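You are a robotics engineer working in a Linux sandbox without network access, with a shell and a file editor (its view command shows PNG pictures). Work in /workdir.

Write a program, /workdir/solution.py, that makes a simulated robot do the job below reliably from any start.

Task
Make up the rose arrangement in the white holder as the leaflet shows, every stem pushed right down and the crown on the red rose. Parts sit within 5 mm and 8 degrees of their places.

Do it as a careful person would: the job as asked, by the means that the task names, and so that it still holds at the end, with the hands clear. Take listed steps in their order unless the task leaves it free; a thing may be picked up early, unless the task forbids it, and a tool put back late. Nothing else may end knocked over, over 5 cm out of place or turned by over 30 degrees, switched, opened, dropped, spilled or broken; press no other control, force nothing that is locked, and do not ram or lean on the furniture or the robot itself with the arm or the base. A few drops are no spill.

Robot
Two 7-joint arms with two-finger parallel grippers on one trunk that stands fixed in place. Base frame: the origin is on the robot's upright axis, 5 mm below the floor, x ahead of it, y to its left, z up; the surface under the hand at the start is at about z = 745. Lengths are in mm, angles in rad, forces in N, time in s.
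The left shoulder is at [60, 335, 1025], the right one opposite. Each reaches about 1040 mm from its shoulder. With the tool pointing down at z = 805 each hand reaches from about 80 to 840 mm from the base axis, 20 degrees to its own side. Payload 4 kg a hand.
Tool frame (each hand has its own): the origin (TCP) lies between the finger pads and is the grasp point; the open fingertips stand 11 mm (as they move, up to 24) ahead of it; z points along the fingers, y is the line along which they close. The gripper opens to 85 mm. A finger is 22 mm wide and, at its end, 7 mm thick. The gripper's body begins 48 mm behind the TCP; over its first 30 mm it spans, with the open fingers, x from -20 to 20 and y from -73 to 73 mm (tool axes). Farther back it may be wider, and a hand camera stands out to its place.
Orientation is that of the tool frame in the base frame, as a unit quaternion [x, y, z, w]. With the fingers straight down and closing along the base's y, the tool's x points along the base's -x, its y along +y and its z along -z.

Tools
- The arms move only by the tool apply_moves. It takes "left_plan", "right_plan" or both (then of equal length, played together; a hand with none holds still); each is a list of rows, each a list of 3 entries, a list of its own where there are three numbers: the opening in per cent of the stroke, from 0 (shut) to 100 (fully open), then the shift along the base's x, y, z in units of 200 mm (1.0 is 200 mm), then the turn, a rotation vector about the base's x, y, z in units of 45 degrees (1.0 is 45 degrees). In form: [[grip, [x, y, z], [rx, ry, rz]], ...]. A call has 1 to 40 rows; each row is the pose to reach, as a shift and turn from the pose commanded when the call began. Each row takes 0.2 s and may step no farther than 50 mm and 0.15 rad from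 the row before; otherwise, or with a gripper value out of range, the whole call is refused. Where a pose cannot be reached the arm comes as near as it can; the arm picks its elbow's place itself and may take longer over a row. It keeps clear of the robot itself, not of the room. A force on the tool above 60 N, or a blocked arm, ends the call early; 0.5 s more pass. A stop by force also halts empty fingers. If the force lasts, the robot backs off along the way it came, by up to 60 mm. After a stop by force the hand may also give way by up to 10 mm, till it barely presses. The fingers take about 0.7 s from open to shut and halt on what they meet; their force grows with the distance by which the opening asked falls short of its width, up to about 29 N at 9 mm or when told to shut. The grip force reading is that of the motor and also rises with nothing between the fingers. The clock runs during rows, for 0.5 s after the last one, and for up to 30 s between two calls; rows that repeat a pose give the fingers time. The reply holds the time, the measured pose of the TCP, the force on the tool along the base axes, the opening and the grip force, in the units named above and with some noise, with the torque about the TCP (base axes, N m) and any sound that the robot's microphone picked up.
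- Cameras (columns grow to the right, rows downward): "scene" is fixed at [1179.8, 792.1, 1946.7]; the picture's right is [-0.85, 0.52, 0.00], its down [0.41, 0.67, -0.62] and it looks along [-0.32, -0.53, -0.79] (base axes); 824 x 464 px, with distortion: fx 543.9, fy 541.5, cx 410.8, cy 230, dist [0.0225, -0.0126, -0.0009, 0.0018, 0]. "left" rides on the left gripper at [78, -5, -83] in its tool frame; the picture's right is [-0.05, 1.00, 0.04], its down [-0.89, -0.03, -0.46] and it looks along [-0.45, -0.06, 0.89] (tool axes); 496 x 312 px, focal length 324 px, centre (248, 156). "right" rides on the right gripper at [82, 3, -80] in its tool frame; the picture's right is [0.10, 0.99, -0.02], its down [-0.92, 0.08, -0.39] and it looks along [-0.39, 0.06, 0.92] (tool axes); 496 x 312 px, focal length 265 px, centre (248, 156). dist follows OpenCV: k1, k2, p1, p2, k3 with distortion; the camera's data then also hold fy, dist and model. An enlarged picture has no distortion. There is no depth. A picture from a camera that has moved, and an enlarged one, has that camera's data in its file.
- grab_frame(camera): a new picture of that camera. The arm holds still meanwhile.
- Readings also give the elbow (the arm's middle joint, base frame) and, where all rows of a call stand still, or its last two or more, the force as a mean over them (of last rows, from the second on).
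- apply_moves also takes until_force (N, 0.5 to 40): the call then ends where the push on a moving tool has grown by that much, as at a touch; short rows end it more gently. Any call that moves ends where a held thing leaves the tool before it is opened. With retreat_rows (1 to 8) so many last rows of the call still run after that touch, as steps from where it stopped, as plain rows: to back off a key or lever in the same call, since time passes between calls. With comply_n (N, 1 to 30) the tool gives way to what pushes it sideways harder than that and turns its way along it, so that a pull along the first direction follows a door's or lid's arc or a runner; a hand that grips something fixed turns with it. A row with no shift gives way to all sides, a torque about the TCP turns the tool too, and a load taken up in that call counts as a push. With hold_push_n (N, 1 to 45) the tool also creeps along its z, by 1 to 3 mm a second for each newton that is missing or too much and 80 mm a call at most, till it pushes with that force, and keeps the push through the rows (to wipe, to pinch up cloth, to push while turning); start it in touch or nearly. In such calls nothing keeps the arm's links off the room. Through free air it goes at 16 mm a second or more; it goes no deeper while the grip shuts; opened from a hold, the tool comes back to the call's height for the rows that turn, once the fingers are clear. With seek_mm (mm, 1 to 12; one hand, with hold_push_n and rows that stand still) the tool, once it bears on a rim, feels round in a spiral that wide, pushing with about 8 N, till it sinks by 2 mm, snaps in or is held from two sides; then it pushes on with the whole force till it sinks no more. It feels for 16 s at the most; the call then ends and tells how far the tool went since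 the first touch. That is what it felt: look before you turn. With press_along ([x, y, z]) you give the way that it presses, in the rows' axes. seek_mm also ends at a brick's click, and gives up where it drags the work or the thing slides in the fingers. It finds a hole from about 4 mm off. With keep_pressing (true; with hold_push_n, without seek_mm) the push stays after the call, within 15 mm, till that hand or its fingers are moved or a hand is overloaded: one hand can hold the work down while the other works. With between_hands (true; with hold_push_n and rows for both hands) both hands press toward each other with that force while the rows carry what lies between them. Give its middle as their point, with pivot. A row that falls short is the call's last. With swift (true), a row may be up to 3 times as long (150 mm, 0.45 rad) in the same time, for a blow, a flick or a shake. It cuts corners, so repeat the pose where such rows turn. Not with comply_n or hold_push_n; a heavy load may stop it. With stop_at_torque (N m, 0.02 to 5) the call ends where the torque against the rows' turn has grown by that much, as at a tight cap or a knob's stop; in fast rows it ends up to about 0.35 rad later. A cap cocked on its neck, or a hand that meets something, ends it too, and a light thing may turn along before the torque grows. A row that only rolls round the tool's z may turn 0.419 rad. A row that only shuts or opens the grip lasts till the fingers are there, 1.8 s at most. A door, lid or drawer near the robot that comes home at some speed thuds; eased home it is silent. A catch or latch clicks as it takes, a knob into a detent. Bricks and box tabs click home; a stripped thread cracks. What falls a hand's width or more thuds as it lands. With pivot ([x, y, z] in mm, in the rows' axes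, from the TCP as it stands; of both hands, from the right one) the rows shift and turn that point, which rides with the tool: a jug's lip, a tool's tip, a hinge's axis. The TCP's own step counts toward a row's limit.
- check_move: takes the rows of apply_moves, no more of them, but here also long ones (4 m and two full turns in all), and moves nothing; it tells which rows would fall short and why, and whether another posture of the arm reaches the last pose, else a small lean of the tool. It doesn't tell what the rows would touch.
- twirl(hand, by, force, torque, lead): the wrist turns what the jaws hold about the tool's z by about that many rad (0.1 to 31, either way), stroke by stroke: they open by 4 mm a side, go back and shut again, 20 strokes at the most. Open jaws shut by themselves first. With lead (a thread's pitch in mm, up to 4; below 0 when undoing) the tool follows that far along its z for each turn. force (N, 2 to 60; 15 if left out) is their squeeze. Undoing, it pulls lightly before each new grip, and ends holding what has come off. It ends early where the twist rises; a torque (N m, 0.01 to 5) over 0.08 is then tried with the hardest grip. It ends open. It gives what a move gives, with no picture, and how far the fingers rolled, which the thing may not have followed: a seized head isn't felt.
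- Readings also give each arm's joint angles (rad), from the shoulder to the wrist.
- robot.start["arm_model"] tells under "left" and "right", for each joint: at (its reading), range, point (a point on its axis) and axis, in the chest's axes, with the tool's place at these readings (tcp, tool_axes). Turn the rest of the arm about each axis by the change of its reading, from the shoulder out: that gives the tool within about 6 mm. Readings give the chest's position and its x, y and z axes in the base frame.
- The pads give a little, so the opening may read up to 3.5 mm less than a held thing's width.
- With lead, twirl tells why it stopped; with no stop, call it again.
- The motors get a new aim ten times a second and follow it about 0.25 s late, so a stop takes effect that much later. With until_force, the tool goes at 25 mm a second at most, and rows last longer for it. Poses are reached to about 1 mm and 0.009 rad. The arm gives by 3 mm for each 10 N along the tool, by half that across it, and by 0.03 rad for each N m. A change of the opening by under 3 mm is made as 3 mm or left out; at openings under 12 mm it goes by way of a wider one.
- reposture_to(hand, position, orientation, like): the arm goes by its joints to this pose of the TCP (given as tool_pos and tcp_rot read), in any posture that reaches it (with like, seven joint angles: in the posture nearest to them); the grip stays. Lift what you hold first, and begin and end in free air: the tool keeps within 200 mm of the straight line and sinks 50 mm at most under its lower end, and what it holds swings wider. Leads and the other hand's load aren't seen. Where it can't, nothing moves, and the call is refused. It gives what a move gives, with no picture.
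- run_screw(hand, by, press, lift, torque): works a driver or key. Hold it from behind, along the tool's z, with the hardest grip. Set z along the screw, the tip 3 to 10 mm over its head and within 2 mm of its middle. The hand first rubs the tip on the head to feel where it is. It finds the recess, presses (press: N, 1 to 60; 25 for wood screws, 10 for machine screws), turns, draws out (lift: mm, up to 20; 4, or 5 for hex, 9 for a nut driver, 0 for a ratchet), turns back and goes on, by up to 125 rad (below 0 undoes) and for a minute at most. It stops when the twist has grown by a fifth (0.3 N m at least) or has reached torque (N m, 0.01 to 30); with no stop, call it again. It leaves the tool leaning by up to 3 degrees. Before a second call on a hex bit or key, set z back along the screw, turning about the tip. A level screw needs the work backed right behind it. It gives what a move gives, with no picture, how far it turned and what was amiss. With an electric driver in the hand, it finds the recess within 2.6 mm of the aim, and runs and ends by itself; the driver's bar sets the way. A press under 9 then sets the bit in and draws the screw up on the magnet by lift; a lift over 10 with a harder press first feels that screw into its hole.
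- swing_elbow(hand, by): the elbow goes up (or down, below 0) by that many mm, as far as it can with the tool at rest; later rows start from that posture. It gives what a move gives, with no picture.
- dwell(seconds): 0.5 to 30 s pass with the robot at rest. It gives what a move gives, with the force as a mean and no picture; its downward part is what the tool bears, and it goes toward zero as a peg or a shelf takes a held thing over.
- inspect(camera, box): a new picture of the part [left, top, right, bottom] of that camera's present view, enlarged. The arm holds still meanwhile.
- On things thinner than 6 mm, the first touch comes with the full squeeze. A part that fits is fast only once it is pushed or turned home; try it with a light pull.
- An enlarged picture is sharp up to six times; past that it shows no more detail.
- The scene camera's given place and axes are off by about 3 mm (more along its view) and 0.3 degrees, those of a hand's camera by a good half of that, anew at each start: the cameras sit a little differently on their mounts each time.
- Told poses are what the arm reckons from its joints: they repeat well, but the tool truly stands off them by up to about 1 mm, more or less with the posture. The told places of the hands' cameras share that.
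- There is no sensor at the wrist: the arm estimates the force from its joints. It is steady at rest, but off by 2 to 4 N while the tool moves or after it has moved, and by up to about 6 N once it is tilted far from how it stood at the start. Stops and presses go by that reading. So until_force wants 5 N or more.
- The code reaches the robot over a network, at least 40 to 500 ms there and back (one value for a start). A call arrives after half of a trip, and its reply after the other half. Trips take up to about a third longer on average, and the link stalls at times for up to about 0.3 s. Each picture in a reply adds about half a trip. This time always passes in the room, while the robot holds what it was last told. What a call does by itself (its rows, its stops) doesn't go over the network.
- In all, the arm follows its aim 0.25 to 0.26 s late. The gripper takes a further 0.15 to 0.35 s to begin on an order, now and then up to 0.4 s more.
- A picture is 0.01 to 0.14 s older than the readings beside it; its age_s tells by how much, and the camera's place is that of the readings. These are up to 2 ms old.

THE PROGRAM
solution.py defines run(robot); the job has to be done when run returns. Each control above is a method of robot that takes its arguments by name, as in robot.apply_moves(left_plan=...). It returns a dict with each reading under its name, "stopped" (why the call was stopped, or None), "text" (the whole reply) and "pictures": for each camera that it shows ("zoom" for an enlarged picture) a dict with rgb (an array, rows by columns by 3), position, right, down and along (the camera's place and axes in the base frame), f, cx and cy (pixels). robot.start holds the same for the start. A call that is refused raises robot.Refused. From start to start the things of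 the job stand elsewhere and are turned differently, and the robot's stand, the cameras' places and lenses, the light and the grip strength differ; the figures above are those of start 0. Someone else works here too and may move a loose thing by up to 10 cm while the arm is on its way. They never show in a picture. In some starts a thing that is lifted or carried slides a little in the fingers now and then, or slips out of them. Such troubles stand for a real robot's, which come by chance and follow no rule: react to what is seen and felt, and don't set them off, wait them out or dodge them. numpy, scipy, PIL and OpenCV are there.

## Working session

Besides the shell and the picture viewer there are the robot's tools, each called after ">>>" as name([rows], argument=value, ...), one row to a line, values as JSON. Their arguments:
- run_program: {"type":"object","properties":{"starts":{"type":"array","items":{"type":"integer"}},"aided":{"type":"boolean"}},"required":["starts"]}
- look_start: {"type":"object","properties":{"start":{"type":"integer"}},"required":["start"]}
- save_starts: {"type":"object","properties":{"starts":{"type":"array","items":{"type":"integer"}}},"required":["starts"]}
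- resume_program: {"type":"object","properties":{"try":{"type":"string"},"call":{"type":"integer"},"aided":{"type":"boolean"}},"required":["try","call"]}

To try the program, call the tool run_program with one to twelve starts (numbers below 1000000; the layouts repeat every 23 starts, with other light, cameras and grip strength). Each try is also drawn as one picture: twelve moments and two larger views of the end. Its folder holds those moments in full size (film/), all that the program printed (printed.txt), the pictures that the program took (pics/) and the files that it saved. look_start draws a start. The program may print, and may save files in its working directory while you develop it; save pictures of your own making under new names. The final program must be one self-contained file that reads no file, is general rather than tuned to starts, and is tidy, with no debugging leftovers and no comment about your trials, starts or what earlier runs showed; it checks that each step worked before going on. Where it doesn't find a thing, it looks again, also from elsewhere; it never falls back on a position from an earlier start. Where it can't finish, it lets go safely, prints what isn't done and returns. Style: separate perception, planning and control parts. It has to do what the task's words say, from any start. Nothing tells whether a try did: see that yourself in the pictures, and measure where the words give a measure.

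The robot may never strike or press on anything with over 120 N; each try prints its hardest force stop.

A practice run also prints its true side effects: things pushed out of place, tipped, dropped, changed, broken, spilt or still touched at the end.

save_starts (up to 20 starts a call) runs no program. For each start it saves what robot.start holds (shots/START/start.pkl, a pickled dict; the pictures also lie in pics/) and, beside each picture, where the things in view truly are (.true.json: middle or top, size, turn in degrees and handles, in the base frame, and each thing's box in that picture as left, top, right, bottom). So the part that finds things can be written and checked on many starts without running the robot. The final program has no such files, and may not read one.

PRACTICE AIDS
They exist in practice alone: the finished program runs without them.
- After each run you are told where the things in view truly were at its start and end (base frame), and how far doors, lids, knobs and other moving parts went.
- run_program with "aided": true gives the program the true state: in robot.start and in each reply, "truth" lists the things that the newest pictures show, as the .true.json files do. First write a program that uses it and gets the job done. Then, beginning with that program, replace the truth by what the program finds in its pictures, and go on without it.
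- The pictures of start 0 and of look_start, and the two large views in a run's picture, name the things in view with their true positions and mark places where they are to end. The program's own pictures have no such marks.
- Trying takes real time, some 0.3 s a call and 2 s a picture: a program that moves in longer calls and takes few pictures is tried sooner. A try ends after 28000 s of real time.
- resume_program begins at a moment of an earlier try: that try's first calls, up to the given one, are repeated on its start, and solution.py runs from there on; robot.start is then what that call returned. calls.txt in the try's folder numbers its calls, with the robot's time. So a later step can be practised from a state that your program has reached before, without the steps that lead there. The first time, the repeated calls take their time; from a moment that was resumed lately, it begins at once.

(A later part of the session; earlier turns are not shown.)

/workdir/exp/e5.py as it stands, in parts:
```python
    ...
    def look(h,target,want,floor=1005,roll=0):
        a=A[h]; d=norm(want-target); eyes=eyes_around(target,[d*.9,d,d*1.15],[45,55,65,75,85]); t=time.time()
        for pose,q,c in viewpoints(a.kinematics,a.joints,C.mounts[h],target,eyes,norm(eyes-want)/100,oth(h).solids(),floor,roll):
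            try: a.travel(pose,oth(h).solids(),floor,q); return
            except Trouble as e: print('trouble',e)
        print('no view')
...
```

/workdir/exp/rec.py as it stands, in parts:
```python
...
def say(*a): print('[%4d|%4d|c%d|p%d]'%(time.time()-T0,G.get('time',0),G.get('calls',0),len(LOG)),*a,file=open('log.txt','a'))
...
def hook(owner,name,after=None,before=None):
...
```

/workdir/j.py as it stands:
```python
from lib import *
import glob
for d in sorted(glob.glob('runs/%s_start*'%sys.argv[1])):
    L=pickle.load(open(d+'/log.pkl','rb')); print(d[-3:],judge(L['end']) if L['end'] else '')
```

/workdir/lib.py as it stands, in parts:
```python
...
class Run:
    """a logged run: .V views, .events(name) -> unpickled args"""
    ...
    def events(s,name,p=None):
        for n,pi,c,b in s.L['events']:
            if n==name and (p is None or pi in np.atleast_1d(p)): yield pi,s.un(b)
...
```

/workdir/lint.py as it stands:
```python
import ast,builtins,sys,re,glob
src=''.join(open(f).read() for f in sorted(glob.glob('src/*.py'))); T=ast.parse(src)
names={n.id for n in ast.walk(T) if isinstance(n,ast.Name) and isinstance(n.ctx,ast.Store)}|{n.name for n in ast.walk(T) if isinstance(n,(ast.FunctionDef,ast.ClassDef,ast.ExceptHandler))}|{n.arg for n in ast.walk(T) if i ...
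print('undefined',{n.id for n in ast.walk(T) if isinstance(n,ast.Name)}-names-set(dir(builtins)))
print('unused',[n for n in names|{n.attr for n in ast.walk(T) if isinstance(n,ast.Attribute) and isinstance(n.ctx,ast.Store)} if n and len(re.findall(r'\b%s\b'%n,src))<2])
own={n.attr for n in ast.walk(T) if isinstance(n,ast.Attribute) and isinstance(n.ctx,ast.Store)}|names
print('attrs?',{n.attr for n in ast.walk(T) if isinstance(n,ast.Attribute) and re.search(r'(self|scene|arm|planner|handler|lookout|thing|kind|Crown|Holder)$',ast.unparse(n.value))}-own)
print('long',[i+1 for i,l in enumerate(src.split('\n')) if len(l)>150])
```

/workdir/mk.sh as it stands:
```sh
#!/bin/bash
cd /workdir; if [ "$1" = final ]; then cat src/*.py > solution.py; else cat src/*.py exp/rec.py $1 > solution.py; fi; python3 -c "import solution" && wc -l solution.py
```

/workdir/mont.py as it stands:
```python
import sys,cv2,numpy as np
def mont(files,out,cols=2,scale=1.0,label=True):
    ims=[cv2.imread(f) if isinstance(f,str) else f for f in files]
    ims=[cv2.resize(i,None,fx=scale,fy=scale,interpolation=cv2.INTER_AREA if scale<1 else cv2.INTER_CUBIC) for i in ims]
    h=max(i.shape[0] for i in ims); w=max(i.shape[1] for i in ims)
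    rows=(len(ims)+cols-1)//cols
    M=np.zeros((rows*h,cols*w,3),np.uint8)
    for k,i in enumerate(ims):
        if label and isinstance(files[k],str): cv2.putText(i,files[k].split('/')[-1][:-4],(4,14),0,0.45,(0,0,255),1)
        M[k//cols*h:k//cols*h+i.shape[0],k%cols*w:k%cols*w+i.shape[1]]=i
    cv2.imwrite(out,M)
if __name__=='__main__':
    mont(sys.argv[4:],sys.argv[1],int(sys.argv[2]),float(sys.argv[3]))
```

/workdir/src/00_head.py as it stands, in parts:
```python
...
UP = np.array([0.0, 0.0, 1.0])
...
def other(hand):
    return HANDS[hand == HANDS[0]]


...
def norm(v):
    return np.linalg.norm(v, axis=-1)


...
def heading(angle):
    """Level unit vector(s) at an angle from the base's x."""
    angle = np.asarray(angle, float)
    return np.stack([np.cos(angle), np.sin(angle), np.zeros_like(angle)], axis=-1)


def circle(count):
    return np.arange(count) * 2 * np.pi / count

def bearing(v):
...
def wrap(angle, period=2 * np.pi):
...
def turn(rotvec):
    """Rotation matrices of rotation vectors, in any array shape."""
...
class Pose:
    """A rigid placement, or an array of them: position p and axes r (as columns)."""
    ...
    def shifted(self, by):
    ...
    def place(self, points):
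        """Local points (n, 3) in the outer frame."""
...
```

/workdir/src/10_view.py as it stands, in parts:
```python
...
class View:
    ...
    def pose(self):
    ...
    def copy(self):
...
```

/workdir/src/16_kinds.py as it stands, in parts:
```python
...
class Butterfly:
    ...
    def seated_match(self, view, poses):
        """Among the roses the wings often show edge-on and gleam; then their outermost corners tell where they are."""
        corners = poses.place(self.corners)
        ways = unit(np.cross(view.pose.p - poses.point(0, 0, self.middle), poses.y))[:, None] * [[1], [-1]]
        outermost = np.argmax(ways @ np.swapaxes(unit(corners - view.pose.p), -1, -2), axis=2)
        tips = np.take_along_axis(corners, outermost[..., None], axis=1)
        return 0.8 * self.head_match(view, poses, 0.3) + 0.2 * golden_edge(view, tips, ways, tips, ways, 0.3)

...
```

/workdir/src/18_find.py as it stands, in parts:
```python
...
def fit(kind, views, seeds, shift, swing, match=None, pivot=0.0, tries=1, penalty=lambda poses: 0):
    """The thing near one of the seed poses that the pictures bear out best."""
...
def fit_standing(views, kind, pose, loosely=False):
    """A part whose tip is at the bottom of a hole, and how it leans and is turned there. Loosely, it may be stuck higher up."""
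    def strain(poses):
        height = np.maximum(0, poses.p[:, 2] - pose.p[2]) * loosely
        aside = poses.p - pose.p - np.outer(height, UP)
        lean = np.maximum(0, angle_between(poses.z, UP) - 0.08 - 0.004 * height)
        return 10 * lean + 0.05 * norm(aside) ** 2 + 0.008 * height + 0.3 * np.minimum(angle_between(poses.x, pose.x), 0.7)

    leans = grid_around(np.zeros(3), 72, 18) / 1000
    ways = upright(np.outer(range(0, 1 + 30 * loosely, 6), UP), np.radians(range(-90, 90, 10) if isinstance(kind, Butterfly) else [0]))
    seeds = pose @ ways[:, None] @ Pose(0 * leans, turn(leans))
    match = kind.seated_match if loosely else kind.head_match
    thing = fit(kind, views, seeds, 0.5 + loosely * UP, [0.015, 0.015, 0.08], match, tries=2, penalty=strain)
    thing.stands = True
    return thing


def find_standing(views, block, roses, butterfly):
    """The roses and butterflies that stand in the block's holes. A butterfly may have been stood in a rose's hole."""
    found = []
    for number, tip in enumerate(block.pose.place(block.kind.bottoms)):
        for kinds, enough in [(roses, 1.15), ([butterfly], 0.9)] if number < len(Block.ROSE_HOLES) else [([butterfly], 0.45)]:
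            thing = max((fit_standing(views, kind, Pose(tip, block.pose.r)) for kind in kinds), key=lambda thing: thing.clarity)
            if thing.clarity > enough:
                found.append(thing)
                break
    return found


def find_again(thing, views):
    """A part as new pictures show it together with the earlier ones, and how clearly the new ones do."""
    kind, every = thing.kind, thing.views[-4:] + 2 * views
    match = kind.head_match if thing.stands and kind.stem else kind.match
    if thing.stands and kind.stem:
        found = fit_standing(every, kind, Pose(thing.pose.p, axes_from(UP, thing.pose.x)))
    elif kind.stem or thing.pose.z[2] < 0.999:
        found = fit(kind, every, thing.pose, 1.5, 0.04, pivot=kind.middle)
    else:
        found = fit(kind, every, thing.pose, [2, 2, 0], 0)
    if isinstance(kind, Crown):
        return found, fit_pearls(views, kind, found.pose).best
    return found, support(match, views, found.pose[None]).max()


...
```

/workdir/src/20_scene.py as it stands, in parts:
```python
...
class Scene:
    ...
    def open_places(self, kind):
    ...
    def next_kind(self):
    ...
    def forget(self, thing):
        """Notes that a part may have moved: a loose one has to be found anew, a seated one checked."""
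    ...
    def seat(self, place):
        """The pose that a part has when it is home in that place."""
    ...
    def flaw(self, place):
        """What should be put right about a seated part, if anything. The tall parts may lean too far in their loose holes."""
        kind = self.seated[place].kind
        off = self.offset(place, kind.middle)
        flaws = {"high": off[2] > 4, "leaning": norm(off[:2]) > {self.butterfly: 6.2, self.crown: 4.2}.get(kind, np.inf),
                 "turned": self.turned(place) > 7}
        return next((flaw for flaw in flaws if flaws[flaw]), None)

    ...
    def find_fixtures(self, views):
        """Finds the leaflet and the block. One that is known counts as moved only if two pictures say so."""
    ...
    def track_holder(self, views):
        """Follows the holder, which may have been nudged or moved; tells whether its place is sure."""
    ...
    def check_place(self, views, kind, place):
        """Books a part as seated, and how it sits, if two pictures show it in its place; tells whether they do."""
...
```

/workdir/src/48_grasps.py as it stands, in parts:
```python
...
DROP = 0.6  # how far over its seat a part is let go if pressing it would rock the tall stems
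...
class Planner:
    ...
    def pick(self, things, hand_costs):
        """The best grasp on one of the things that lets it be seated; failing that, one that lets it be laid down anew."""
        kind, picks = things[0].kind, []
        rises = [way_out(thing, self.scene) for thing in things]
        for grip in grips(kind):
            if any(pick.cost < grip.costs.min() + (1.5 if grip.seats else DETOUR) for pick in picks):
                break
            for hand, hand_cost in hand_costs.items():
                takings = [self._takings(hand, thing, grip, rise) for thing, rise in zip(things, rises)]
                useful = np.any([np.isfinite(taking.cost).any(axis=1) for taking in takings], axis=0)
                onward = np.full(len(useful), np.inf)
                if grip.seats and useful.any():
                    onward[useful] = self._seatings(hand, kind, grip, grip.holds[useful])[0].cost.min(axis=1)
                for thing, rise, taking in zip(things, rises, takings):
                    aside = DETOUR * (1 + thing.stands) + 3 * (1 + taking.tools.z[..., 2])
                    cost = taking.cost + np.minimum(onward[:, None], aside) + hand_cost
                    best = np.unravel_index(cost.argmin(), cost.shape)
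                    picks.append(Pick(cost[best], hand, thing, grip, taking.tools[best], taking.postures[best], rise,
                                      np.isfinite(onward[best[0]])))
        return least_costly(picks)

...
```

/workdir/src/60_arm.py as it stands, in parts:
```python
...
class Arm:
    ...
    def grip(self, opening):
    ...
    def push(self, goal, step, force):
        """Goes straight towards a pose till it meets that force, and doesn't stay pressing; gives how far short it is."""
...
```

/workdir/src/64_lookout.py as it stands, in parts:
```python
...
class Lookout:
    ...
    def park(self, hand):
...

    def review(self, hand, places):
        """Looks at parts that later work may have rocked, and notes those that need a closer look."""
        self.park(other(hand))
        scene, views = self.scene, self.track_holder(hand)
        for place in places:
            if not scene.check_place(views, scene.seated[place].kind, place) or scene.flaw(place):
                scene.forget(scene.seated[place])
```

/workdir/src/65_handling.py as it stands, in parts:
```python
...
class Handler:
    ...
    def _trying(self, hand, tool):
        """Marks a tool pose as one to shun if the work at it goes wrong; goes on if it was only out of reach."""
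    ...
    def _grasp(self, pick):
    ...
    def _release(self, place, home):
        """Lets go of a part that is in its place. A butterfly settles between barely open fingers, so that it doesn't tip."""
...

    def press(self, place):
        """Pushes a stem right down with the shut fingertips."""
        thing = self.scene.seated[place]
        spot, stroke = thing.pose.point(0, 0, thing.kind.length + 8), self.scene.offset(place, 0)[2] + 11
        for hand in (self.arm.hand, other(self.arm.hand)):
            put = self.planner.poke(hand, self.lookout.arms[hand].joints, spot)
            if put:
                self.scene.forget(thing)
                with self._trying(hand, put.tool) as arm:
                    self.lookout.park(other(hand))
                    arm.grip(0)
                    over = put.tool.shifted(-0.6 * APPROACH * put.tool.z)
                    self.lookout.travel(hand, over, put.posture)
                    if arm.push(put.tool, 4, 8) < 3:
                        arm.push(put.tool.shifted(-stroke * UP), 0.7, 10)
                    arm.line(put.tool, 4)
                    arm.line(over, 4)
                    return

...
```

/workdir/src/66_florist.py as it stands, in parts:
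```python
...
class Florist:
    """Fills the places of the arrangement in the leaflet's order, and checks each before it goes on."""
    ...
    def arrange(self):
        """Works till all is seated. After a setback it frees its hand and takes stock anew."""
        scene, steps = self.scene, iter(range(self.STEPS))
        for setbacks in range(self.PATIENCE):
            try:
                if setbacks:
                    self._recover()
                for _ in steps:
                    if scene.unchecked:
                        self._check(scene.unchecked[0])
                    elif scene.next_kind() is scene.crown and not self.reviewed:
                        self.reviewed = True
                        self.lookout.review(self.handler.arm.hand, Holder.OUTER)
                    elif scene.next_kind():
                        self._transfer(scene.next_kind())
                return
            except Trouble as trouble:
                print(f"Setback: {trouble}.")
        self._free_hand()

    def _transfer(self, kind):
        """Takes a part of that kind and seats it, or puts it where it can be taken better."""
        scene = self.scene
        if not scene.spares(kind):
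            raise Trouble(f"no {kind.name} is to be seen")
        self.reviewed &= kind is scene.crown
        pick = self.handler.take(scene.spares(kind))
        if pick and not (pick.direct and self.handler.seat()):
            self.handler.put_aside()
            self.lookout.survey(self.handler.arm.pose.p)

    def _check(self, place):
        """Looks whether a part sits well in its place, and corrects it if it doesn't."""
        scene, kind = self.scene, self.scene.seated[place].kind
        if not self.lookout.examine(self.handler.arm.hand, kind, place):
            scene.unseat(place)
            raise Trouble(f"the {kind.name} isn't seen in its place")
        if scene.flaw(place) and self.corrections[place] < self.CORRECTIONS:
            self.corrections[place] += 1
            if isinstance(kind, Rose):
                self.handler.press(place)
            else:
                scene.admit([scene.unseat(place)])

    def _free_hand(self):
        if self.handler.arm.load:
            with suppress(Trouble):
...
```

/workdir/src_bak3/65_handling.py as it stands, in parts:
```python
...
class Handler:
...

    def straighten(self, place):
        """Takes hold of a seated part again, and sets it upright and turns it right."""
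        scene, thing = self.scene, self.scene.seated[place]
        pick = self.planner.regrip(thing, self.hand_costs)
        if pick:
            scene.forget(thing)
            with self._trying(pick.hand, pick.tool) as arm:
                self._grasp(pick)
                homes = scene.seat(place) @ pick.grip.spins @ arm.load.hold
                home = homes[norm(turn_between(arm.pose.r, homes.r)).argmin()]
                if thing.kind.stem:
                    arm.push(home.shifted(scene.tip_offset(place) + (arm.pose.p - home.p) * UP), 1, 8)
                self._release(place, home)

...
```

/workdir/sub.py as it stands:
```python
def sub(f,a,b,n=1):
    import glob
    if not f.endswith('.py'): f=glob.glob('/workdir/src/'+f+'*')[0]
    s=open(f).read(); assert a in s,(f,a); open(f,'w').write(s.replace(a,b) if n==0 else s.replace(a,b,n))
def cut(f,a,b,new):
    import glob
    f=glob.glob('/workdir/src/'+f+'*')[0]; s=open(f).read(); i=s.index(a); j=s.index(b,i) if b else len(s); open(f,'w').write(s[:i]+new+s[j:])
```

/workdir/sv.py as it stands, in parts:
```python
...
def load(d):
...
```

```bash
cd /workdir && cat exp/crown_cycle.py; cat src/60_arm.py src/62_cameras.py; cat k.sh l.sh
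```

```text
VARIANTS=[(11,-5,-1.5),(11,-6.5,-1.5),(11,-8,-2.5),(11,-6.5,-3)]
def _size_up(self,_old=Scene.size_up):
    _old(self)
    self.next_kind=None
    del self.next_kind
Scene.next_kind=lambda self: next((k for k in (self.red,self.crown) if self.open_places(k)),None)
def _arrange(self):
    s=self.scene; n=0
    for _ in range(120):
        try:
            if s.unchecked:
                p=s.unchecked[0]; k=s.seated[p].kind
                if not self.lookout.examine(self.handler.arm.hand,k,p,looks=1) and not self.lookout.examine(self.handler.arm.hand,k,p): say('LOST'); return
                if p=='crown':
                    say('RESULT',Crown.STROKES,s.offset(p,k.middle)); n+=1
                    if n>=24: return
                    s.admit([s.unseat(p)])
            else:
                Crown.STROKES=VARIANTS[n%len(VARIANTS)]
                self._transfer(s.next_kind())
        except Trouble as t: say('Setback',t); self._recover()
Florist.arrange=_arrange
hook(globals(),'crown_shifts',lambda r,*a:say('STROKES',Crown.STROKES,unit(r[0]).round(2).tolist()))


# ---------------------------------------------------------------- Control: the arms and the cameras

class Trouble(Exception):
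    """A step didn't go as planned."""


class NoWay(Trouble):
    """An arm can't get to a pose; nothing has been touched."""


class Arm:
    """Moves one arm and keeps its latest readings."""

    ROW_TURN, MOST_ROWS = 0.14, 40

    def __init__(self, robot, hand, readings):
        self.robot, self.hand, self.readings = robot, hand, readings
        chest = Pose(readings["chest position"], np.array(readings["chest axes"]).T)
        self.kinematics, self.mounting = Kinematics(readings["arm_model"][hand], chest), Mounting()
        self.opening, self.load = min(self.width, 85.0), None

    def _read(self, name):
        return np.array(self.readings[f"{self.hand}_{name}"], float)

    pose = property(lambda self: Pose(self._read("tool_pos") + self.mounting.drift, Rotation.from_quat(self._read("tcp_rot")).as_matrix()))
    joints = property(lambda self: self._read("joint angles"))
    width = property(lambda self: float(self._read("width")))
    balls = property(lambda self: np.vstack([hand_balls(self.width)] + ([self.load.balls()] if self.load else [])))
    part = property(lambda self: self.pose @ self.load.hold.inverse())

    def _note(self, reply):
        """Takes in a reply; gives why the call was stopped, if it was."""
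        self.readings.update({key: value for key, value in reply.items() if key != "pictures"})
        if self.load and self.width < 0.8:
            name, self.load = self.load.kind.name, None
            raise Trouble(f"the {name} has slipped out of the {self.hand} hand")
        return reply["stopped"]

    def _rows(self, goal, step, least=1):
        """Rows that lead straight to a pose in steps that the robot takes."""
        shift, twist = goal.p - self.pose.p, turn_between(self.pose.r, goal.r)
        count = int(np.clip(np.ceil(max(norm(shift) / step, norm(twist) / self.ROW_TURN)), least, self.MOST_ROWS))
        return {f"{self.hand}_plan": [[self.opening / 0.85, (share * shift / 200).tolist(), (share * twist / (np.pi / 4)).tolist()]
                                      for share in np.arange(1, count + 1) / count]}

    def _move(self, **order):
        try:
            return self._note(self.robot.apply_moves(**order))
        except self.robot.Refused as refusal:
            raise NoWay(f"the {self.hand} arm's move was refused: {refusal}") from None

    def _in_reach(self, rows):
        with suppress(self.robot.Refused):
            return "fall short" not in self.robot.check_move(**rows)["text"]

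    def grip(self, opening):
        self.opening = float(np.clip(opening, 0, 85))
        self.load = None if opening else self.load
        self._move(**self._rows(self.pose, 1, 3))

    def let_go(self, opening):
        self.grip(opening)
        self.line(self.pose.shifted(-APPROACH * self.pose.z), 8)

    def push(self, goal, step, force):
        """Goes straight towards a pose till it meets that force, and doesn't stay pressing; gives how far short it is."""
        rows = self._rows(goal, step)
        if not self._in_reach(rows):
            raise NoWay(f"a pose is out of the {self.hand} arm's reach")
        stopped = self._move(**rows, until_force=force)
        short = goal.p - self.pose.p
        if stopped and self.load:
            self.grip(0)
        elif not stopped and norm(short) > 2:
            self.line(self.pose.shifted(-0.85 * short), 2)
        return norm(short)

    def line(self, goal, step=20.0):
        """Goes straight through free air, as near to a pose as the arm can."""
        if norm(goal.p - self.pose.p) > 0.3 or norm(turn_between(self.pose.r, goal.r)) > 0.006:
            self._unhindered(self._move(**self._rows(goal, step)))

    def _unhindered(self, stopped):
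        if stopped:
            if self.load:
                self.grip(0)
            raise Trouble(f"the {self.hand} arm was stopped on its way: {stopped}")

    def _swing(self, posture, goal=None, halvings=2):
        """Goes by the joints to a posture; in halves, if the robot won't go in one."""
        pose = goal or self.kinematics.forward(posture)[0]
        try:
            self._unhindered(self._note(self.robot.reposture_to(
                hand=self.hand, position=(pose.p - self.mounting.drift).tolist(),
                orientation=Rotation.from_matrix(pose.r).as_quat().tolist(), like=posture.tolist())))
        except self.robot.Refused as refusal:
            if not halvings:
                raise NoWay(f"the {self.hand} arm can't change its posture: {refusal}") from None
            self._swing((self.joints + posture) / 2, None, halvings - 1)
            self._swing(posture, goal, halvings - 1)

    def travel(self, goal, posture, solids, floor):
        """Draws back into the open, goes round the solids and comes in to a pose, in about the given posture."""
        router = Router(self.kinematics, self.balls, solids, floor)
        self.line(router.open_air(self.pose, self.joints)[0])
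        over, posture = router.open_air(goal, posture)
        stops = router.route(self.joints, posture) if router.gaps(posture[None]) > 5 else None
        if stops is None:
            raise NoWay(f"there is no clear way for the {self.hand} arm")
        for stop in stops[:-1]:
            self._swing(stop)
        self._swing(posture, over)
        if norm(self.pose.p - over.p) > 6 or norm(turn_between(self.pose.r, over.r)) > 0.05:
            raise NoWay(f"the {self.hand} arm fell short on its way")
        if norm(goal.p - over.p) > 1 and self.push(goal, 5, 10) > 4:
            raise Trouble(f"the {self.hand} hand met something on its way")


class Cameras:
    """Takes pictures."""

    def __init__(self, robot, arms):
        self.robot, self.arms = robot, arms
        self.mountings = {hand: arms[hand].mounting for hand in HANDS} | {"scene": Mounting()}
        given = robot.start["pictures"]
        self.first = {name: self._view(given[name], name) if name in given else self.whole(name) for name in self.mountings}
        self.mounts = {hand: arms[hand].pose.inverse() @ self.first[hand].told for hand in HANDS}
        self.eye = self.first["scene"].told.p

    def _view(self, picture, camera, enlarged=False):
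        return View(picture, self.mountings[camera], enlarged)

    def whole(self, camera):
        return self._view(self.robot.grab_frame(camera=camera)["pictures"][camera], camera)

    def close_up(self, camera, points, margin):
        """An enlarged picture that takes in the points and a margin (mm) round them."""
        lens = self.first[camera]
        told = self.arms[camera].pose @ self.mounts[camera] if camera in HANDS else lens.told
        pixels, scale = lens.project(np.atleast_2d(points), lens.mounting.correct(told))
        low = np.clip((pixels - margin * scale[:, None]).min(axis=0), 0, lens.size - 40)
        high = np.clip((pixels + margin * scale[:, None]).max(axis=0), low + 40, lens.size)
        if np.max((high - low) / lens.size) > 0.9:
            return self.whole(camera)
        box = [int(value) for value in (*low, *high)]
        return self._view(self.robot.inspect(camera=camera, box=box)["pictures"]["zoom"], camera, True)
#!/bin/bash
# k.sh RUN: compact troubles per start
for d in runs/$1_start*; do echo "== ${d##*start}: picks $(grep -c PICK $d/log.txt) lay $(grep -c LAY $d/log.txt) held $(grep -c ' held ' $d/log.txt) unsure $(grep -c ' held . False' $d/log.txt) $(tail -1 $d/printed.txt | cut -c1-60)"
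grep "!\|STOP\|REFUSED\|SHOVE\|PRESS\|Traceback\|CHECK.*False\|holder False\| cm \| high \| turned " $d/log.txt | sed -E 's/^\[ *[0-9]+\| *[0-9]+\|c([0-9]+)\|(p[0-9]+)\] +/\1 \2 /' | tr -s ' ' | uniq -f2 | cut -c1-${2:-130} | head -${3:-8}; done
#!/bin/bash
# l.sh RUN_START c0 c1 : log lines between calls
f=runs/${1/_/_start}/log.txt
sed -E 's/^\[ *[0-9]+\| *[0-9]+\|c([0-9]+)\|(p[0-9]+)\] +/\1 \2 /' $f | awk -v a=$2 -v b=$3 '$1>=a && $1<=b' | uniq | tr -s ' ' | cut -c1-${4:-210}
```

```bash
cd /workdir && cat > t_again.py <<'EOF'
"""standing butterflies in the block: head_match vs seated_match"""
from lib import *
import glob
from multiprocessing import Pool
def job(d):
    R=Run(d); out=[]
    for p,(t,V) in R.events('find_again'):
        if t.kind.name!='butterfly' or not t.stands: continue
        row=[]
        for alt in (0,1):
            k=t.kind
            if alt:
                k=t.kind=copy.copy(k); o=copy.copy(k); k.head_match=o.seated_match
            f,c=find_again(t,V); T=min((x for x in V[-1].truth if 'butterfly' in x['name']),key=lambda x:norm(x['centre']-f.middle))
            pts=f.pose.place(np.vstack([k.corners+[0,2,0],k.corners-[0,2,0],2.5*heading(circle(8))])); row+=[norm(((pts.min(0)+pts.max(0))/2-T['centre'])[:2]),c,abs(np.degrees(wrap(bearing(f.pose.x)-np.radians(T['yaw']),np.pi)))]
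        out.append(row)
    return out
with Pool(2) as P: A=np.array(sum(P.map(job,sorted(glob.glob('runs/%s_start*'%sys.argv[1]))),[]))
print(len(A)); print(np.percentile(A,[0,5,50,80,95,100],axis=0).round(2))
EOF
time python3 t_again.py '02[345]' 2>&1 | tail -12
```

```text
124
[[  0.34   0.02   0.     0.04   0.1    0.01]
 [  0.65   0.37   0.07   0.64   0.37   0.03]
 [  2.78   0.64   1.02   2.27   0.59   0.8 ]
 [  4.69   0.74   2.66   4.54   0.67   2.27]
 [  8.44   0.8    7.54   7.99   0.72   6.85]
 [130.75   0.82  28.33 127.22   0.82  31.2 ]]
real	0m26.869s
user	0m52.485s
sys	0m0.464s
```

```bash
cd /workdir && cat > t_stand.py <<'EOF'
from lib import *
import glob
from multiprocessing import Pool
def job(d):
    R=Run(d); out=[]
    for p,(S,V) in list(R.events('take_stock'))[::3][:2]:
        S.find_fixtures(V); b=S.block
        T=[x for v in V for x in v.truth or [] if 'butterfly' in x['name'] or 'rose' in x['name'] and 'holder' not in x['name']]
        for n,tip in enumerate(b.pose.place(b.kind.bottoms)):
            here=[x for x in T if norm((x['centre']-tip)[:2])<14 and x['tilt']<12]
            if here and 'rose' in here[0]['name']: continue
            row=[n>6,bool(here)]
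            for alt in (0,1):
                k=copy.copy(S.butterfly)
                if alt: k.head_match=S.butterfly.seated_match
                f=fit_standing(V,k,Pose(tip,b.pose.r)); row+=[f.clarity,abs(np.degrees(wrap(bearing(f.pose.x)-np.radians(here[0]['yaw']),np.pi))) if here else 0]
            out.append(row)
    return out
with Pool(2) as P: A=np.array(sum(P.map(job,sorted(glob.glob('runs/%s_start*'%sys.argv[1]))),[]))
for a in (0,1):
  for b in (0,1):
    s=A[(A[:,0]==a)&(A[:,1]==b)]
    if len(s): print('pickhole',a,'there',b,len(s)); print(np.percentile(s[:,2:],[0,5,50,95,100],axis=0).round(2).T)
EOF
time python3 t_stand.py '02[45]' 2>&1 | tail -22
```

```text
pickhole 0 there 0 137
[[0.01 0.05 0.2  0.42 0.67]
 [0.   0.   0.   0.   0.  ]
 [0.03 0.07 0.2  0.39 0.58]
 [0.   0.   0.   0.   0.  ]]
pickhole 0 there 1 4
[[0.95 0.98 1.15 1.37 1.41]
 [0.28 0.33 0.65 0.82 0.85]
 [0.88 0.9  1.1  1.3  1.33]
 [0.26 0.27 0.37 0.79 0.86]]
pickhole 1 there 0 15
[[0.11 0.12 0.22 0.34 0.35]
 [0.   0.   0.   0.   0.  ]
 [0.09 0.09 0.19 0.24 0.26]
 [0.   0.   0.   0.   0.  ]]
pickhole 1 there 1 81
[[ 0.61  0.76  1.2   1.48  1.51]
 [ 0.    0.07  0.83  4.49 11.8 ]
 [ 0.55  0.74  1.12  1.41  1.46]
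 [ 0.01  0.07  0.77  2.73 11.9 ]]
real	1m39.288s
user	3m7.035s
sys	0m2.335s
```

```bash
cd /workdir && python3 - <<'EOF'
from sub import *
sub('16','seated_match','standing_match',0)
sub('16','"""Among the roses the wings often','"""From above the wings often')
sub('18','''    match = kind.seated_match if loosely else kind.head_match
    thing = fit(kind, views, seeds, 0.5 + loosely * UP, [0.015, 0.015, 0.08], match, tries=2, penalty=strain)
''','''    thing = fit(kind, views, seeds, 0.5 + loosely * UP, [0.015, 0.015, 0.08], kind.standing_match, tries=2, penalty=strain)
''')
sub('18','([butterfly], 0.9)]','([butterfly], 0.8)]')
sub('18','[([butterfly], 0.45)]','[([butterfly], 0.4)]')
sub('18','match = kind.head_match if thing.stands','match = kind.standing_match if thing.stands')
sub('48','if grip.seats and useful.any():','if grip.seats and useful.any() and self.scene.open_places(kind):')
sub('65','''    def press(self, place):
''','''    def straighten(self, place):
        """Stands a part upright without drawing it out of its hole."""
        pick = self.planner.pick([self.scene.seated[place]], self.hand_costs)
        if pick:
            with self._trying(pick.hand, pick.tool) as arm:
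                self._grasp(pick)
                home = self.scene.seat(place) @ arm.load.hold
                arm.push(home.shifted(DROP * UP), 1, 7)
                self._release(place, home)

    def press(self, place):
''')
cut('66','''                    elif scene.next_kind() is scene.crown''','''                    elif scene.next_kind():''','''                    elif scene.next_kind() in (scene.crown, None) and not self.reviewed:
                        self.reviewed = True
                        self.lookout.review(self.handler.arm.hand)
''')
sub('66','        self.reviewed &= kind is scene.crown\n','        self.reviewed = False\n')
sub('66','''            self.corrections[place] += 1
            if isinstance(kind, Rose):
                self.handler.press(place)
            else:
''','''            self.corrections[place] += 1
            self.reviewed = False
            if isinstance(kind, Rose):
                self.handler.press(place)
            elif kind is scene.butterfly and (self.corrections[place] % 3 or "crown" in scene.seated):
                self.handler.straighten(place)
            else:
''')
cut('64','    def review(self',None,'''    def review(self, hand):
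        """Looks at the tall parts, which later work may have rocked, and notes those that need a closer look."""
        self.park(other(hand))
        scene, views = self.scene, self.track_holder(hand)
        for place, thing in list(scene.seated.items()):
            if thing.kind in (scene.butterfly, scene.crown) and (not scene.check_place(views, thing.kind, place) or scene.flaw(place)):
                scene.forget(scene.seated[place])
''')
sub('20','{self.butterfly: 6.2, self.crown: 4.2}','{self.butterfly: 5.2, self.crown: 4.0}')
EOF
cat > exp/tip_cycle.py <<'EOF'

def _arrange(self,_old=Florist.arrange):
    _old(self); s,h=self.scene,self.handler; rnd=np.random.default_rng(1)
    for n in range(6):
        place=7+n%3; say('TIP',place)
        try:
            pick=h.planner.pick([s.seated[place]],h.hand_costs)
            if pick:
                with h._trying(pick.hand,pick.tool) as arm:
                    h._grasp(pick); seat=s.seat(place); w=heading(rnd.uniform(0,7))
                    home=Pose(seat.p-1.2*w,turn(0.065*np.cross(UP,w))@seat.r)@arm.load.hold
                    arm.push(home.shifted(DROP*UP),1,7); h._release(place,home)
        except Trouble as t: say('Setback',t)
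        self.corrections.clear(); _old(self)
Florist.arrange=_arrange
hook(Handler,'straighten',before=lambda h,p:say('STRAIGHTEN',p))
EOF
./mk.sh exp/tip_cycle.py; python3 lint.py | head
```

```text
2554 solution.py
undefined set()
unused ['__matmul__', '__getitem__']
attrs? set()
long []
```

>>> run_program(starts=[104,110,111,112], aided=true)

```text
start 104: the program ran to its end; ended at 1782 s after 882 calls; force stops 0; side effects: none; picture: runs/026_start104/film.png
truly, at the start (base frame, mm): flower holder middle [552.0, 478.0, 788.0], turned 92.0 degrees; pleated frill middle [652.0, 712.0, 772.0], turned -149.0 degrees; cream stem rose middle [389.0, 322.0, 760.0], turned -38.0 degrees; cream stem rose middle [315.0, 190.0, 761.0], turned -178.0 degrees; cream stem rose middle [502.0, 361.0, 760.0], turned -101.0 degrees; cream stem rose middle [488.0, 198.0, 789.0], turned -134.0 degrees; cream stem rose middle [554.0, 229.0, 789.0], turned -40.0 degrees; cream stem rose middle [569.0, 96.0, 780.0], turned 92.0 degrees; red stem rose middle [385.0, 69.0, 761.0], turned 66.0 degrees; butterfly pick middle [613.0, 251.0, 812.0], turned -95.0 degrees; butterfly pick middle [601.0, 189.0, 811.0], turned -95.0 degrees; butterfly pick middle [606.0, 125.0, 811.0], turned -95.0 degrees; little crown middle [435.0, 631.0, 749.0], turned -27.0 degrees; stem block middle [510.0, 197.0, 758.0], turned -95.0 degrees
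truly, at the end (base frame, mm): flower holder middle [552.0, 478.0, 788.0], turned 91.0 degrees; pleated frill middle [552.0, 476.0, 842.0], turned -138.0 degrees; cream stem rose middle [552.0, 530.0, 839.0], turned -84.0 degrees; cream stem rose middle [597.0, 507.0, 839.0], turned 150.0 degrees; cream stem rose middle [505.0, 503.0, 839.0], turned 36.0 degrees; cream stem rose middle [598.0, 452.0, 839.0], turned -119.0 degrees; cream stem rose middle [506.0, 451.0, 839.0], turned -14.0 degrees; cream stem rose middle [553.0, 427.0, 839.0], turned -39.0 degrees; red stem rose middle [550.0, 479.0, 852.0], turned 60.0 degrees; butterfly pick middle [485.0, 475.0, 862.0], turned -89.0 degrees; butterfly pick middle [582.0, 535.0, 862.0], turned -30.0 degrees; butterfly pick middle [586.0, 422.0, 862.0], turned -148.0 degrees; little crown middle [551.0, 479.0, 905.0], turned 47.0 degrees
The arrangement is complete.

start 110: the program ran to its end; ended at 1395 s after 848 calls; force stops 0; side effects: none; picture: runs/026_start110/film.png
truly, at the start (base frame, mm): flower holder middle [675.0, -97.0, 795.0], turned 156.0 degrees; pleated frill middle [877.0, 139.0, 777.0], turned 112.0 degrees; cream stem rose middle [408.0, -107.0, 766.0], turned -31.0 degrees; cream stem rose middle [325.0, -181.0, 766.0], turned 153.0 degrees; cream stem rose middle [517.0, -188.0, 795.0], turned 140.0 degrees; cream stem rose middle [466.0, -244.0, 795.0], turned -173.0 degrees; cream stem rose middle [542.0, -262.0, 795.0], turned -79.0 degrees; cream stem rose middle [403.0, -384.0, 766.0], turned -17.0 degrees; red stem rose middle [305.0, -289.0, 766.0], turned 45.0 degrees; butterfly pick middle [612.0, -272.0, 820.0], turned -134.0 degrees; butterfly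 pick middle [561.0, -331.0, 819.0], turned -134.0 degrees; butterfly pick middle [512.0, -382.0, 819.0], turned -134.0 degrees; little crown middle [578.0, 48.0, 753.0], turned 48.0 degrees; stem block middle [485.0, -259.0, 762.0], turned -134.0 degrees
truly, at the end (base frame, mm): flower holder middle [675.0, -99.0, 795.0], turned 154.0 degrees; pleated frill middle [675.0, -100.0, 852.0], turned 91.0 degrees; cream stem rose middle [722.0, -66.0, 849.0], turned 58.0 degrees; cream stem rose middle [724.0, -124.0, 849.0], turned 111.0 degrees; cream stem rose middle [680.0, -154.0, 849.0], turned -160.0 degrees; cream stem rose middle [671.0, -42.0, 849.0], turned 76.0 degrees; cream stem rose middle [623.0, -75.0, 849.0], turned -71.0 degrees; cream stem rose middle [628.0, -131.0, 849.0], turned 149.0 degrees; red stem rose middle [675.0, -100.0, 862.0], turned 54.0 degrees; butterfly pick middle [635.0, -43.0, 873.0], turned -145.0 degrees; butterfly pick middle [645.0, -160.0, 873.0], turned 157.0 degrees; butterfly pick middle [743.0, -95.0, 873.0], turned -87.0 degrees; little crown middle [676.0, -100.0, 919.0], turned -56.0 degrees
The arrangement is complete.

start 111: the program ran to its end; ended at 3737 s after 1861 calls; force stops 0; side effects: none; picture: runs/026_start111/film.png
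truly, at the start (base frame, mm): flower holder middle [656.0, 94.0, 790.0], turned -108.0 degrees; pleated frill middle [647.0, 434.0, 773.0], turned -65.0 degrees; cream stem rose middle [432.0, 90.0, 762.0], turned 86.0 degrees; cream stem rose middle [474.0, -122.0, 781.0], turned -6.0 degrees; cream stem rose middle [601.0, -64.0, 791.0], turned 161.0 degrees; cream stem rose middle [573.0, -134.0, 791.0], turned -152.0 degrees; cream stem rose middle [647.0, -122.0, 791.0], turned -58.0 degrees; cream stem rose middle [618.0, -192.0, 791.0], turned -11.0 degrees; red stem rose middle [548.0, -199.0, 803.0], turned -112.0 degrees; butterfly pick middle [715.0, -109.0, 815.0], turned -113.0 degrees; butterfly pick middle [687.0, -174.0, 815.0], turned -113.0 degrees; butterfly pick middle [660.0, -239.0, 815.0], turned -113.0 degrees; little crown middle [508.0, 149.0, 749.0], turned 53.0 degrees; stem block middle [596.0, -141.0, 758.0], turned -113.0 degrees
truly, at the end (base frame, mm): flower holder middle [655.0, 93.0, 790.0], turned -109.0 degrees; pleated frill middle [656.0, 94.0, 847.0], turned -100.0 degrees; cream stem rose middle [620.0, 134.0, 844.0], turned 125.0 degrees; cream stem rose middle [693.0, 51.0, 844.0], turned 30.0 degrees; cream stem rose middle [601.0, 83.0, 844.0], turned -163.0 degrees; cream stem rose middle [672.0, 146.0, 844.0], turned -137.0 degrees; cream stem rose middle [638.0, 40.0, 844.0], turned -33.0 degrees; cream stem rose middle [708.0, 103.0, 844.0], turned 62.0 degrees; red stem rose middle [655.0, 94.0, 857.0], turned -116.0 degrees; butterfly pick middle [605.0, 47.0, 868.0], turned 132.0 degrees; butterfly pick middle [719.0, 72.0, 868.0], turned -107.0 degrees; butterfly pick middle [640.0, 159.0, 868.0], turned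 -169.0 degrees; little crown middle [655.0, 93.0, 913.0], turned 102.0 degrees
The arrangement is complete.

start 112: the program ran to its end; ended at 1423 s after 881 calls; force stops 0; side effects: none; picture: runs/026_start112/film.png
truly, at the start (base frame, mm): flower holder middle [650.0, 92.0, 782.0], turned 47.0 degrees; pleated frill middle [833.0, 394.0, 765.0], turned 126.0 degrees; cream stem rose middle [481.0, 102.0, 754.0], turned 153.0 degrees; cream stem rose middle [365.0, -55.0, 754.0], turned -38.0 degrees; cream stem rose middle [559.0, -34.0, 783.0], turned 115.0 degrees; cream stem rose middle [523.0, -93.0, 783.0], turned -159.0 degrees; cream stem rose middle [599.0, -94.0, 783.0], turned -49.0 degrees; cream stem rose middle [562.0, -156.0, 783.0], turned -19.0 degrees; red stem rose middle [418.0, -204.0, 754.0], turned 35.0 degrees; butterfly pick middle [667.0, -97.0, 806.0], turned -120.0 degrees; butterfly pick middle [632.0, -157.0, 806.0], turned -120.0 degrees; butterfly pick middle [597.0, -218.0, 806.0], turned -120.0 degrees; little crown middle [756.0, 264.0, 742.0], turned -41.0 degrees; stem block middle [544.0, -106.0, 750.0], turned -120.0 degrees
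truly, at the end (base frame, mm): flower holder middle [650.0, 92.0, 782.0], turned 47.0 degrees; pleated frill middle [650.0, 93.0, 838.0], turned 85.0 degrees; cream stem rose middle [635.0, 144.0, 835.0], turned 151.0 degrees; cream stem rose middle [612.0, 51.0, 835.0], turned 134.0 degrees; cream stem rose middle [598.0, 105.0, 835.0], turned 163.0 degrees; cream stem rose middle [688.0, 130.0, 835.0], turned -142.0 degrees; cream stem rose middle [701.0, 79.0, 835.0], turned -13.0 degrees; cream stem rose middle [667.0, 41.0, 835.0], turned 98.0 degrees; red stem rose middle [649.0, 91.0, 847.0], turned 84.0 degrees; butterfly pick middle [601.0, 137.0, 858.0], turned -134.0 degrees; butterfly pick middle [714.0, 111.0, 858.0], turned -73.0 degrees; butterfly pick middle [636.0, 25.0, 858.0], turned -15.0 degrees; little crown middle [648.0, 89.0, 903.0], turned 32.0 degrees
The arrangement is complete.
```

```bash
cd /workdir && python3 j.py 026; ./k.sh 026 150 12; for s in 104 110 111 112; do echo == $s; grep "TIP\|STRAIGHTEN\|CHECK butt\|CHECK crown\|PICK" runs/026_start$s/log.txt | sed -E 's/^\[[^]]*\] +//' | awk '/TIP/{printf "\nTIP%s ",$2} /STRAI/{printf "S%s ",$2} /PICK/{printf "P "} /CHECK/{for(i=1;i<=NF;i++) if($i=="flaws") printf "%s:%s ",substr($3,1,1),$(i+2)}'; echo; done | cut -c1-900
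```

```text
104 fri2.1/0 cre1.6/3 cre2.2/2 cre1.6/0 cre1.2/2 cre1.4/0 cre2.0/2 red2.3/0 but2.9/1y0 but1.7/0y-1 but1.0/0y1 cro1.7/0
110 fri1.0/0 cre1.8/4 cre1.4/0 cre1.4/3 cre1.2/4 cre1.8/0 cre1.0/0 red1.0/0 but1.9/0y1 but1.0/1y3 but1.1/0y-1 cro1.4/0
111 fri1.4/0 cre1.3/2 cre1.9/2 cre0.6/3 cre1.3/0 cre1.3/0 cre1.2/0 red1.0/0 but1.9/1y1 but1.1/1y2 but2.1/1y0 cro0.0/0
112 fri1.0/0 cre0.9/0 cre1.7/3 cre1.1/0 cre1.9/3 cre2.0/3 cre1.4/3 red1.6/1 but0.7/0y-1 but0.7/1y0 but2.2/1y-2 cro3.6/1
== 104: picks 29 lay 1 held 23 unsure 8 The arrangement is complete.
60 p28 ! Trouble the frill isn't seen where it was
406 p108 REFUSED reposture_to it found no way there; nothing moved
== 110: picks 28 lay 1 held 22 unsure 6 The arrangement is complete.
409 p96 ! NoWay the butterfly lies a little otherwise
845 p205 ! NoWay there is no clear way for the right arm
== 111: picks 67 lay 1 held 23 unsure 2 The arrangement is complete.
87 p30 ! Trouble the fingers didn't get to the cream rose
406 p98 REFUSED reposture_to it found no way there; nothing moved
498 p120 CHECK butterfly 8 False ERR [-0.8 -3.1 -1.2] tilt 0.0/2 yaw 1
1378 p376 ! NoWay there is no clear way for the left arm
== 112: picks 29 lay 1 held 19 unsure 2 The arrangement is complete.
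== 104
P P P P P P P P P P P 8:0.9 P 7:1.8 P 9:0.7 8:0.7 7:7.1 9:0.4 7:5.9 7:5.8 S7 P 7:0.5 8:0.7 7:1.4 9:1.1 P c:7.3 c:7.9 8:0.9 7:0.9 9:1.0 P c:1.6 8:1.1 7:0.6 9:1.1 c:1.5 
TIP7 P 7:7.1 7:6.8 S7 P 7:2.5 8:1.5 7:2.2 9:1.0 c:1.4 
TIP8 P 8:6.3 8:6.4 S8 P 8:1.6 8:1.3 7:8.8 9:1.0 c:1.3 7:7.1 7:7.0 S7 P 7:1.1 8:1.2 7:0.9 9:0.7 c:1.6 
TIP9 P 9:7.7 9:7.2 S9 P 9:1.7 8:1.0 7:0.7 9:2.2 c:1.6 
TIP7 P 7:6.8 7:7.2 S7 P 7:0.8 8:1.3 7:1.8 9:1.8 c:1.5 
TIP8 P 8:7.0 8:7.3 S8 P 8:2.9 8:3.1 7:1.5 9:1.9 c:1.5 
TIP9 P 9:6.5 9:6.7 S9 P 9:2.5 8:2.6 7:1.3 9:1.7 c:1.3 
== 110
P P P P P P P P P P P P P 8:2.1 P 7:1.1 P 9:2.9 8:1.7 7:2.8 9:2.8 P c:7.2 c:6.9 8:2.4 7:2.4 9:1.7 P c:1.2 8:2.2 7:2.4 9:1.7 c:1.2 
TIP7 P 7:6.8 7:7.2 S7 P 7:0.9 8:1.9 7:2.3 9:1.8 c:1.5 
TIP8 P 8:4.9 
TIP9 P 9:6.8 9:5.0 
TIP7 P 7:8.3 7:7.7 S7 P 7:1.0 8:9.5 7:0.4 9:6.5 c:1.5 8:8.0 8:6.3 S8 P 8:0.6 9:5.5 9:5.9 S9 P 9:3.0 8:1.4 7:0.2 9:1.7 c:1.5 
TIP8 P 8:7.0 8:6.7 S8 P 8:0.5 8:3.0 7:0.5 9:1.8 c:1.5 
TIP9 P 
== 111
P P P P P P P P P P P 7:0.7 P 9:2.0 P 8:3.7 7:6.0 9:1.8 7:6.6 7:6.7 S7 P 7:0.4 8:5.4 8:5.4 S8 P 8:3.0 7:0.1 9:1.7 8:2.1 P c:5.8 c:6.1 7:8.6 9:6.3 8:7.3 7:8.5 7:7.9 S7 P 7:7.9 7:8.5 9:6.2 9:5.1 8:7.8 8:6.7 S8 P 8:5.0 P P 7:0.5 9:5.2 8:4.7 7:0.6 P c:4.7 c:4.2 9:5.1 8:4.5 7:1.1 P c:5.4 c:5.3 9:5.5 8:4.7 7:1.1 9:4.9 P c:0.9 9:4.6 8:5.4 7:1.1 c:0.6 8:5.7 8:5.5 S8 P 8:3.2 9:4.8 8:2.3 7:1.1 c:1.1 
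TIP7 P 7:6.6 7:6.5 S7 P 7:0.8 9:6.0 8:6.5 7:1.3 c:1.0 9:5.4 9:6.9 S9 P 9:2.3 8:6.7 8:6.5 S8 P 8:6.8 8:6.3 S8 P 8:7.6 8:7.0 S8 P 8:7.8 8:7.4 S8 P 8:6.7 8:6.7 S8 P 8:6.6 8:6.9 S8 P 8:2.7 9:1.1 8:2.1 7:1.4 c:1.0 
TIP8 P 8:6.9 8:7.0 S8 P 8:6.0 8:6.8 S8 P 8:7.6 8:7.0 S8 P 8:8.1 8:8.6 S8 P 8:3.2 9:2.0 8:2.8 7:0.8 c:0.6 
TIP9 P 9:6.8 9:6.2 S9 P 9:1.9 9:1.5 8:7.1 7:0.8 c:1.0 8:8.4 8:7.2 S8 P 8:2.6 9:6.6 8:1.5 7:1.1 c:1.0 9:8.9 9:7.6 S9 P 9:1.1 9:0.9 8:7.0 7:0.6 c:0.9 8:7.9 8:7.4 S8 P 8:7.0 8:6.6 S8 P 8:8.2 8:7.4 S8 P 8:8.0 8:8.7 S8 P 8:2.6 9:7.7 8:1.9 7:1.3 c:1.3 9:9.5 9:10.0 S9 P 9:7.5 8:1.8 7:0.7 c:0.9 9:9.3 9:8.5 S9 P 9:6.6 9:5.8 S9 P 9:2.7 9:1.7 8:7.3 7:0.9 c:1.0 8:8.1 8:7.3 S8 P 8:7.0 8:7.1 S8 P 8:7.3 8:7.0 9:5.9 8:6.4 7:1.1 c:1.1 9:7.9 9:6.7 S9 P 9:9.0 9:8.3 S9 P 9:1.0 8:7.5 8:7.0 9:1.0 8:5.8 7:1.0 c:1.1 8:8.3 8:7.4 
TIP7 P 7:6.8 7:7.1 S7 P 7:0.9 9:7.3 8:7.5 7:1.9 c:1.0 9:6.8 9:8.3 S9 P 9:1.5 8:8.5 8:6.8 S8 P 8:8.0 8:7.4 S8 P 8:6.6 8:6.5 S8 P 8:7.0 8:6.8 S8 P 8:7.0 8:6.4 S8 P 8:1.4 9:1.1 8:0.5 7:1.1 c:0.7 
TIP8 P 8:7.8 8:6.9 S8 P 8:6.6 8:7.8 S8 P 8:2.7 9:1.3 8:2.0 7:8.0 c:1.0 7:7.7 7:8.7 S7 P 7:0.8 9:1.0 8:1.5 7:2.1 c:0.9 
TIP9 P 9:8.8 9:7.7 S9 P 9:1.6 9:0.2 8:1.7 7:0.4 c:0.7 
== 112
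P P P P P P P P P P 8:1.5 P 7:1.5 P P P 9:7.1 9:7.7 S9 P 9:2.2 8:0.9 7:1.1 9:2.6 P c:2.9 8:1.1 7:0.9 9:2.6 c:3.1 
TIP7 P 7:6.8 7:7.4 S7 P 7:1.0 8:0.9 7:0.2 9:2.8 c:3.0 
TIP8 P 8:5.8 8:5.6 S8 P 8:1.0 8:0.8 7:1.0 9:2.6 c:3.2 
TIP9 P 9:5.0 
TIP7 P 7:7.1 7:7.2 S7 P 7:1.2 8:1.0 7:0.7 9:4.9 c:6.1 c:6.2 c:6.0 8:1.0 7:2.1 9:4.8 P c:3.7 8:0.8 7:0.8 9:4.9 c:3.8 
TIP8 P 8:6.0 8:5.9 S8 P 8:0.9 8:2.7 7:1.3 9:5.0 c:4.0 c:4.1 c:3.8 
TIP9 P 9:8.2 9:8.3 S9 P 9:8.2 9:7.9 S9 P 9:1.3 8:2.6 7:0.6 9:0.8 c:3.7 
```

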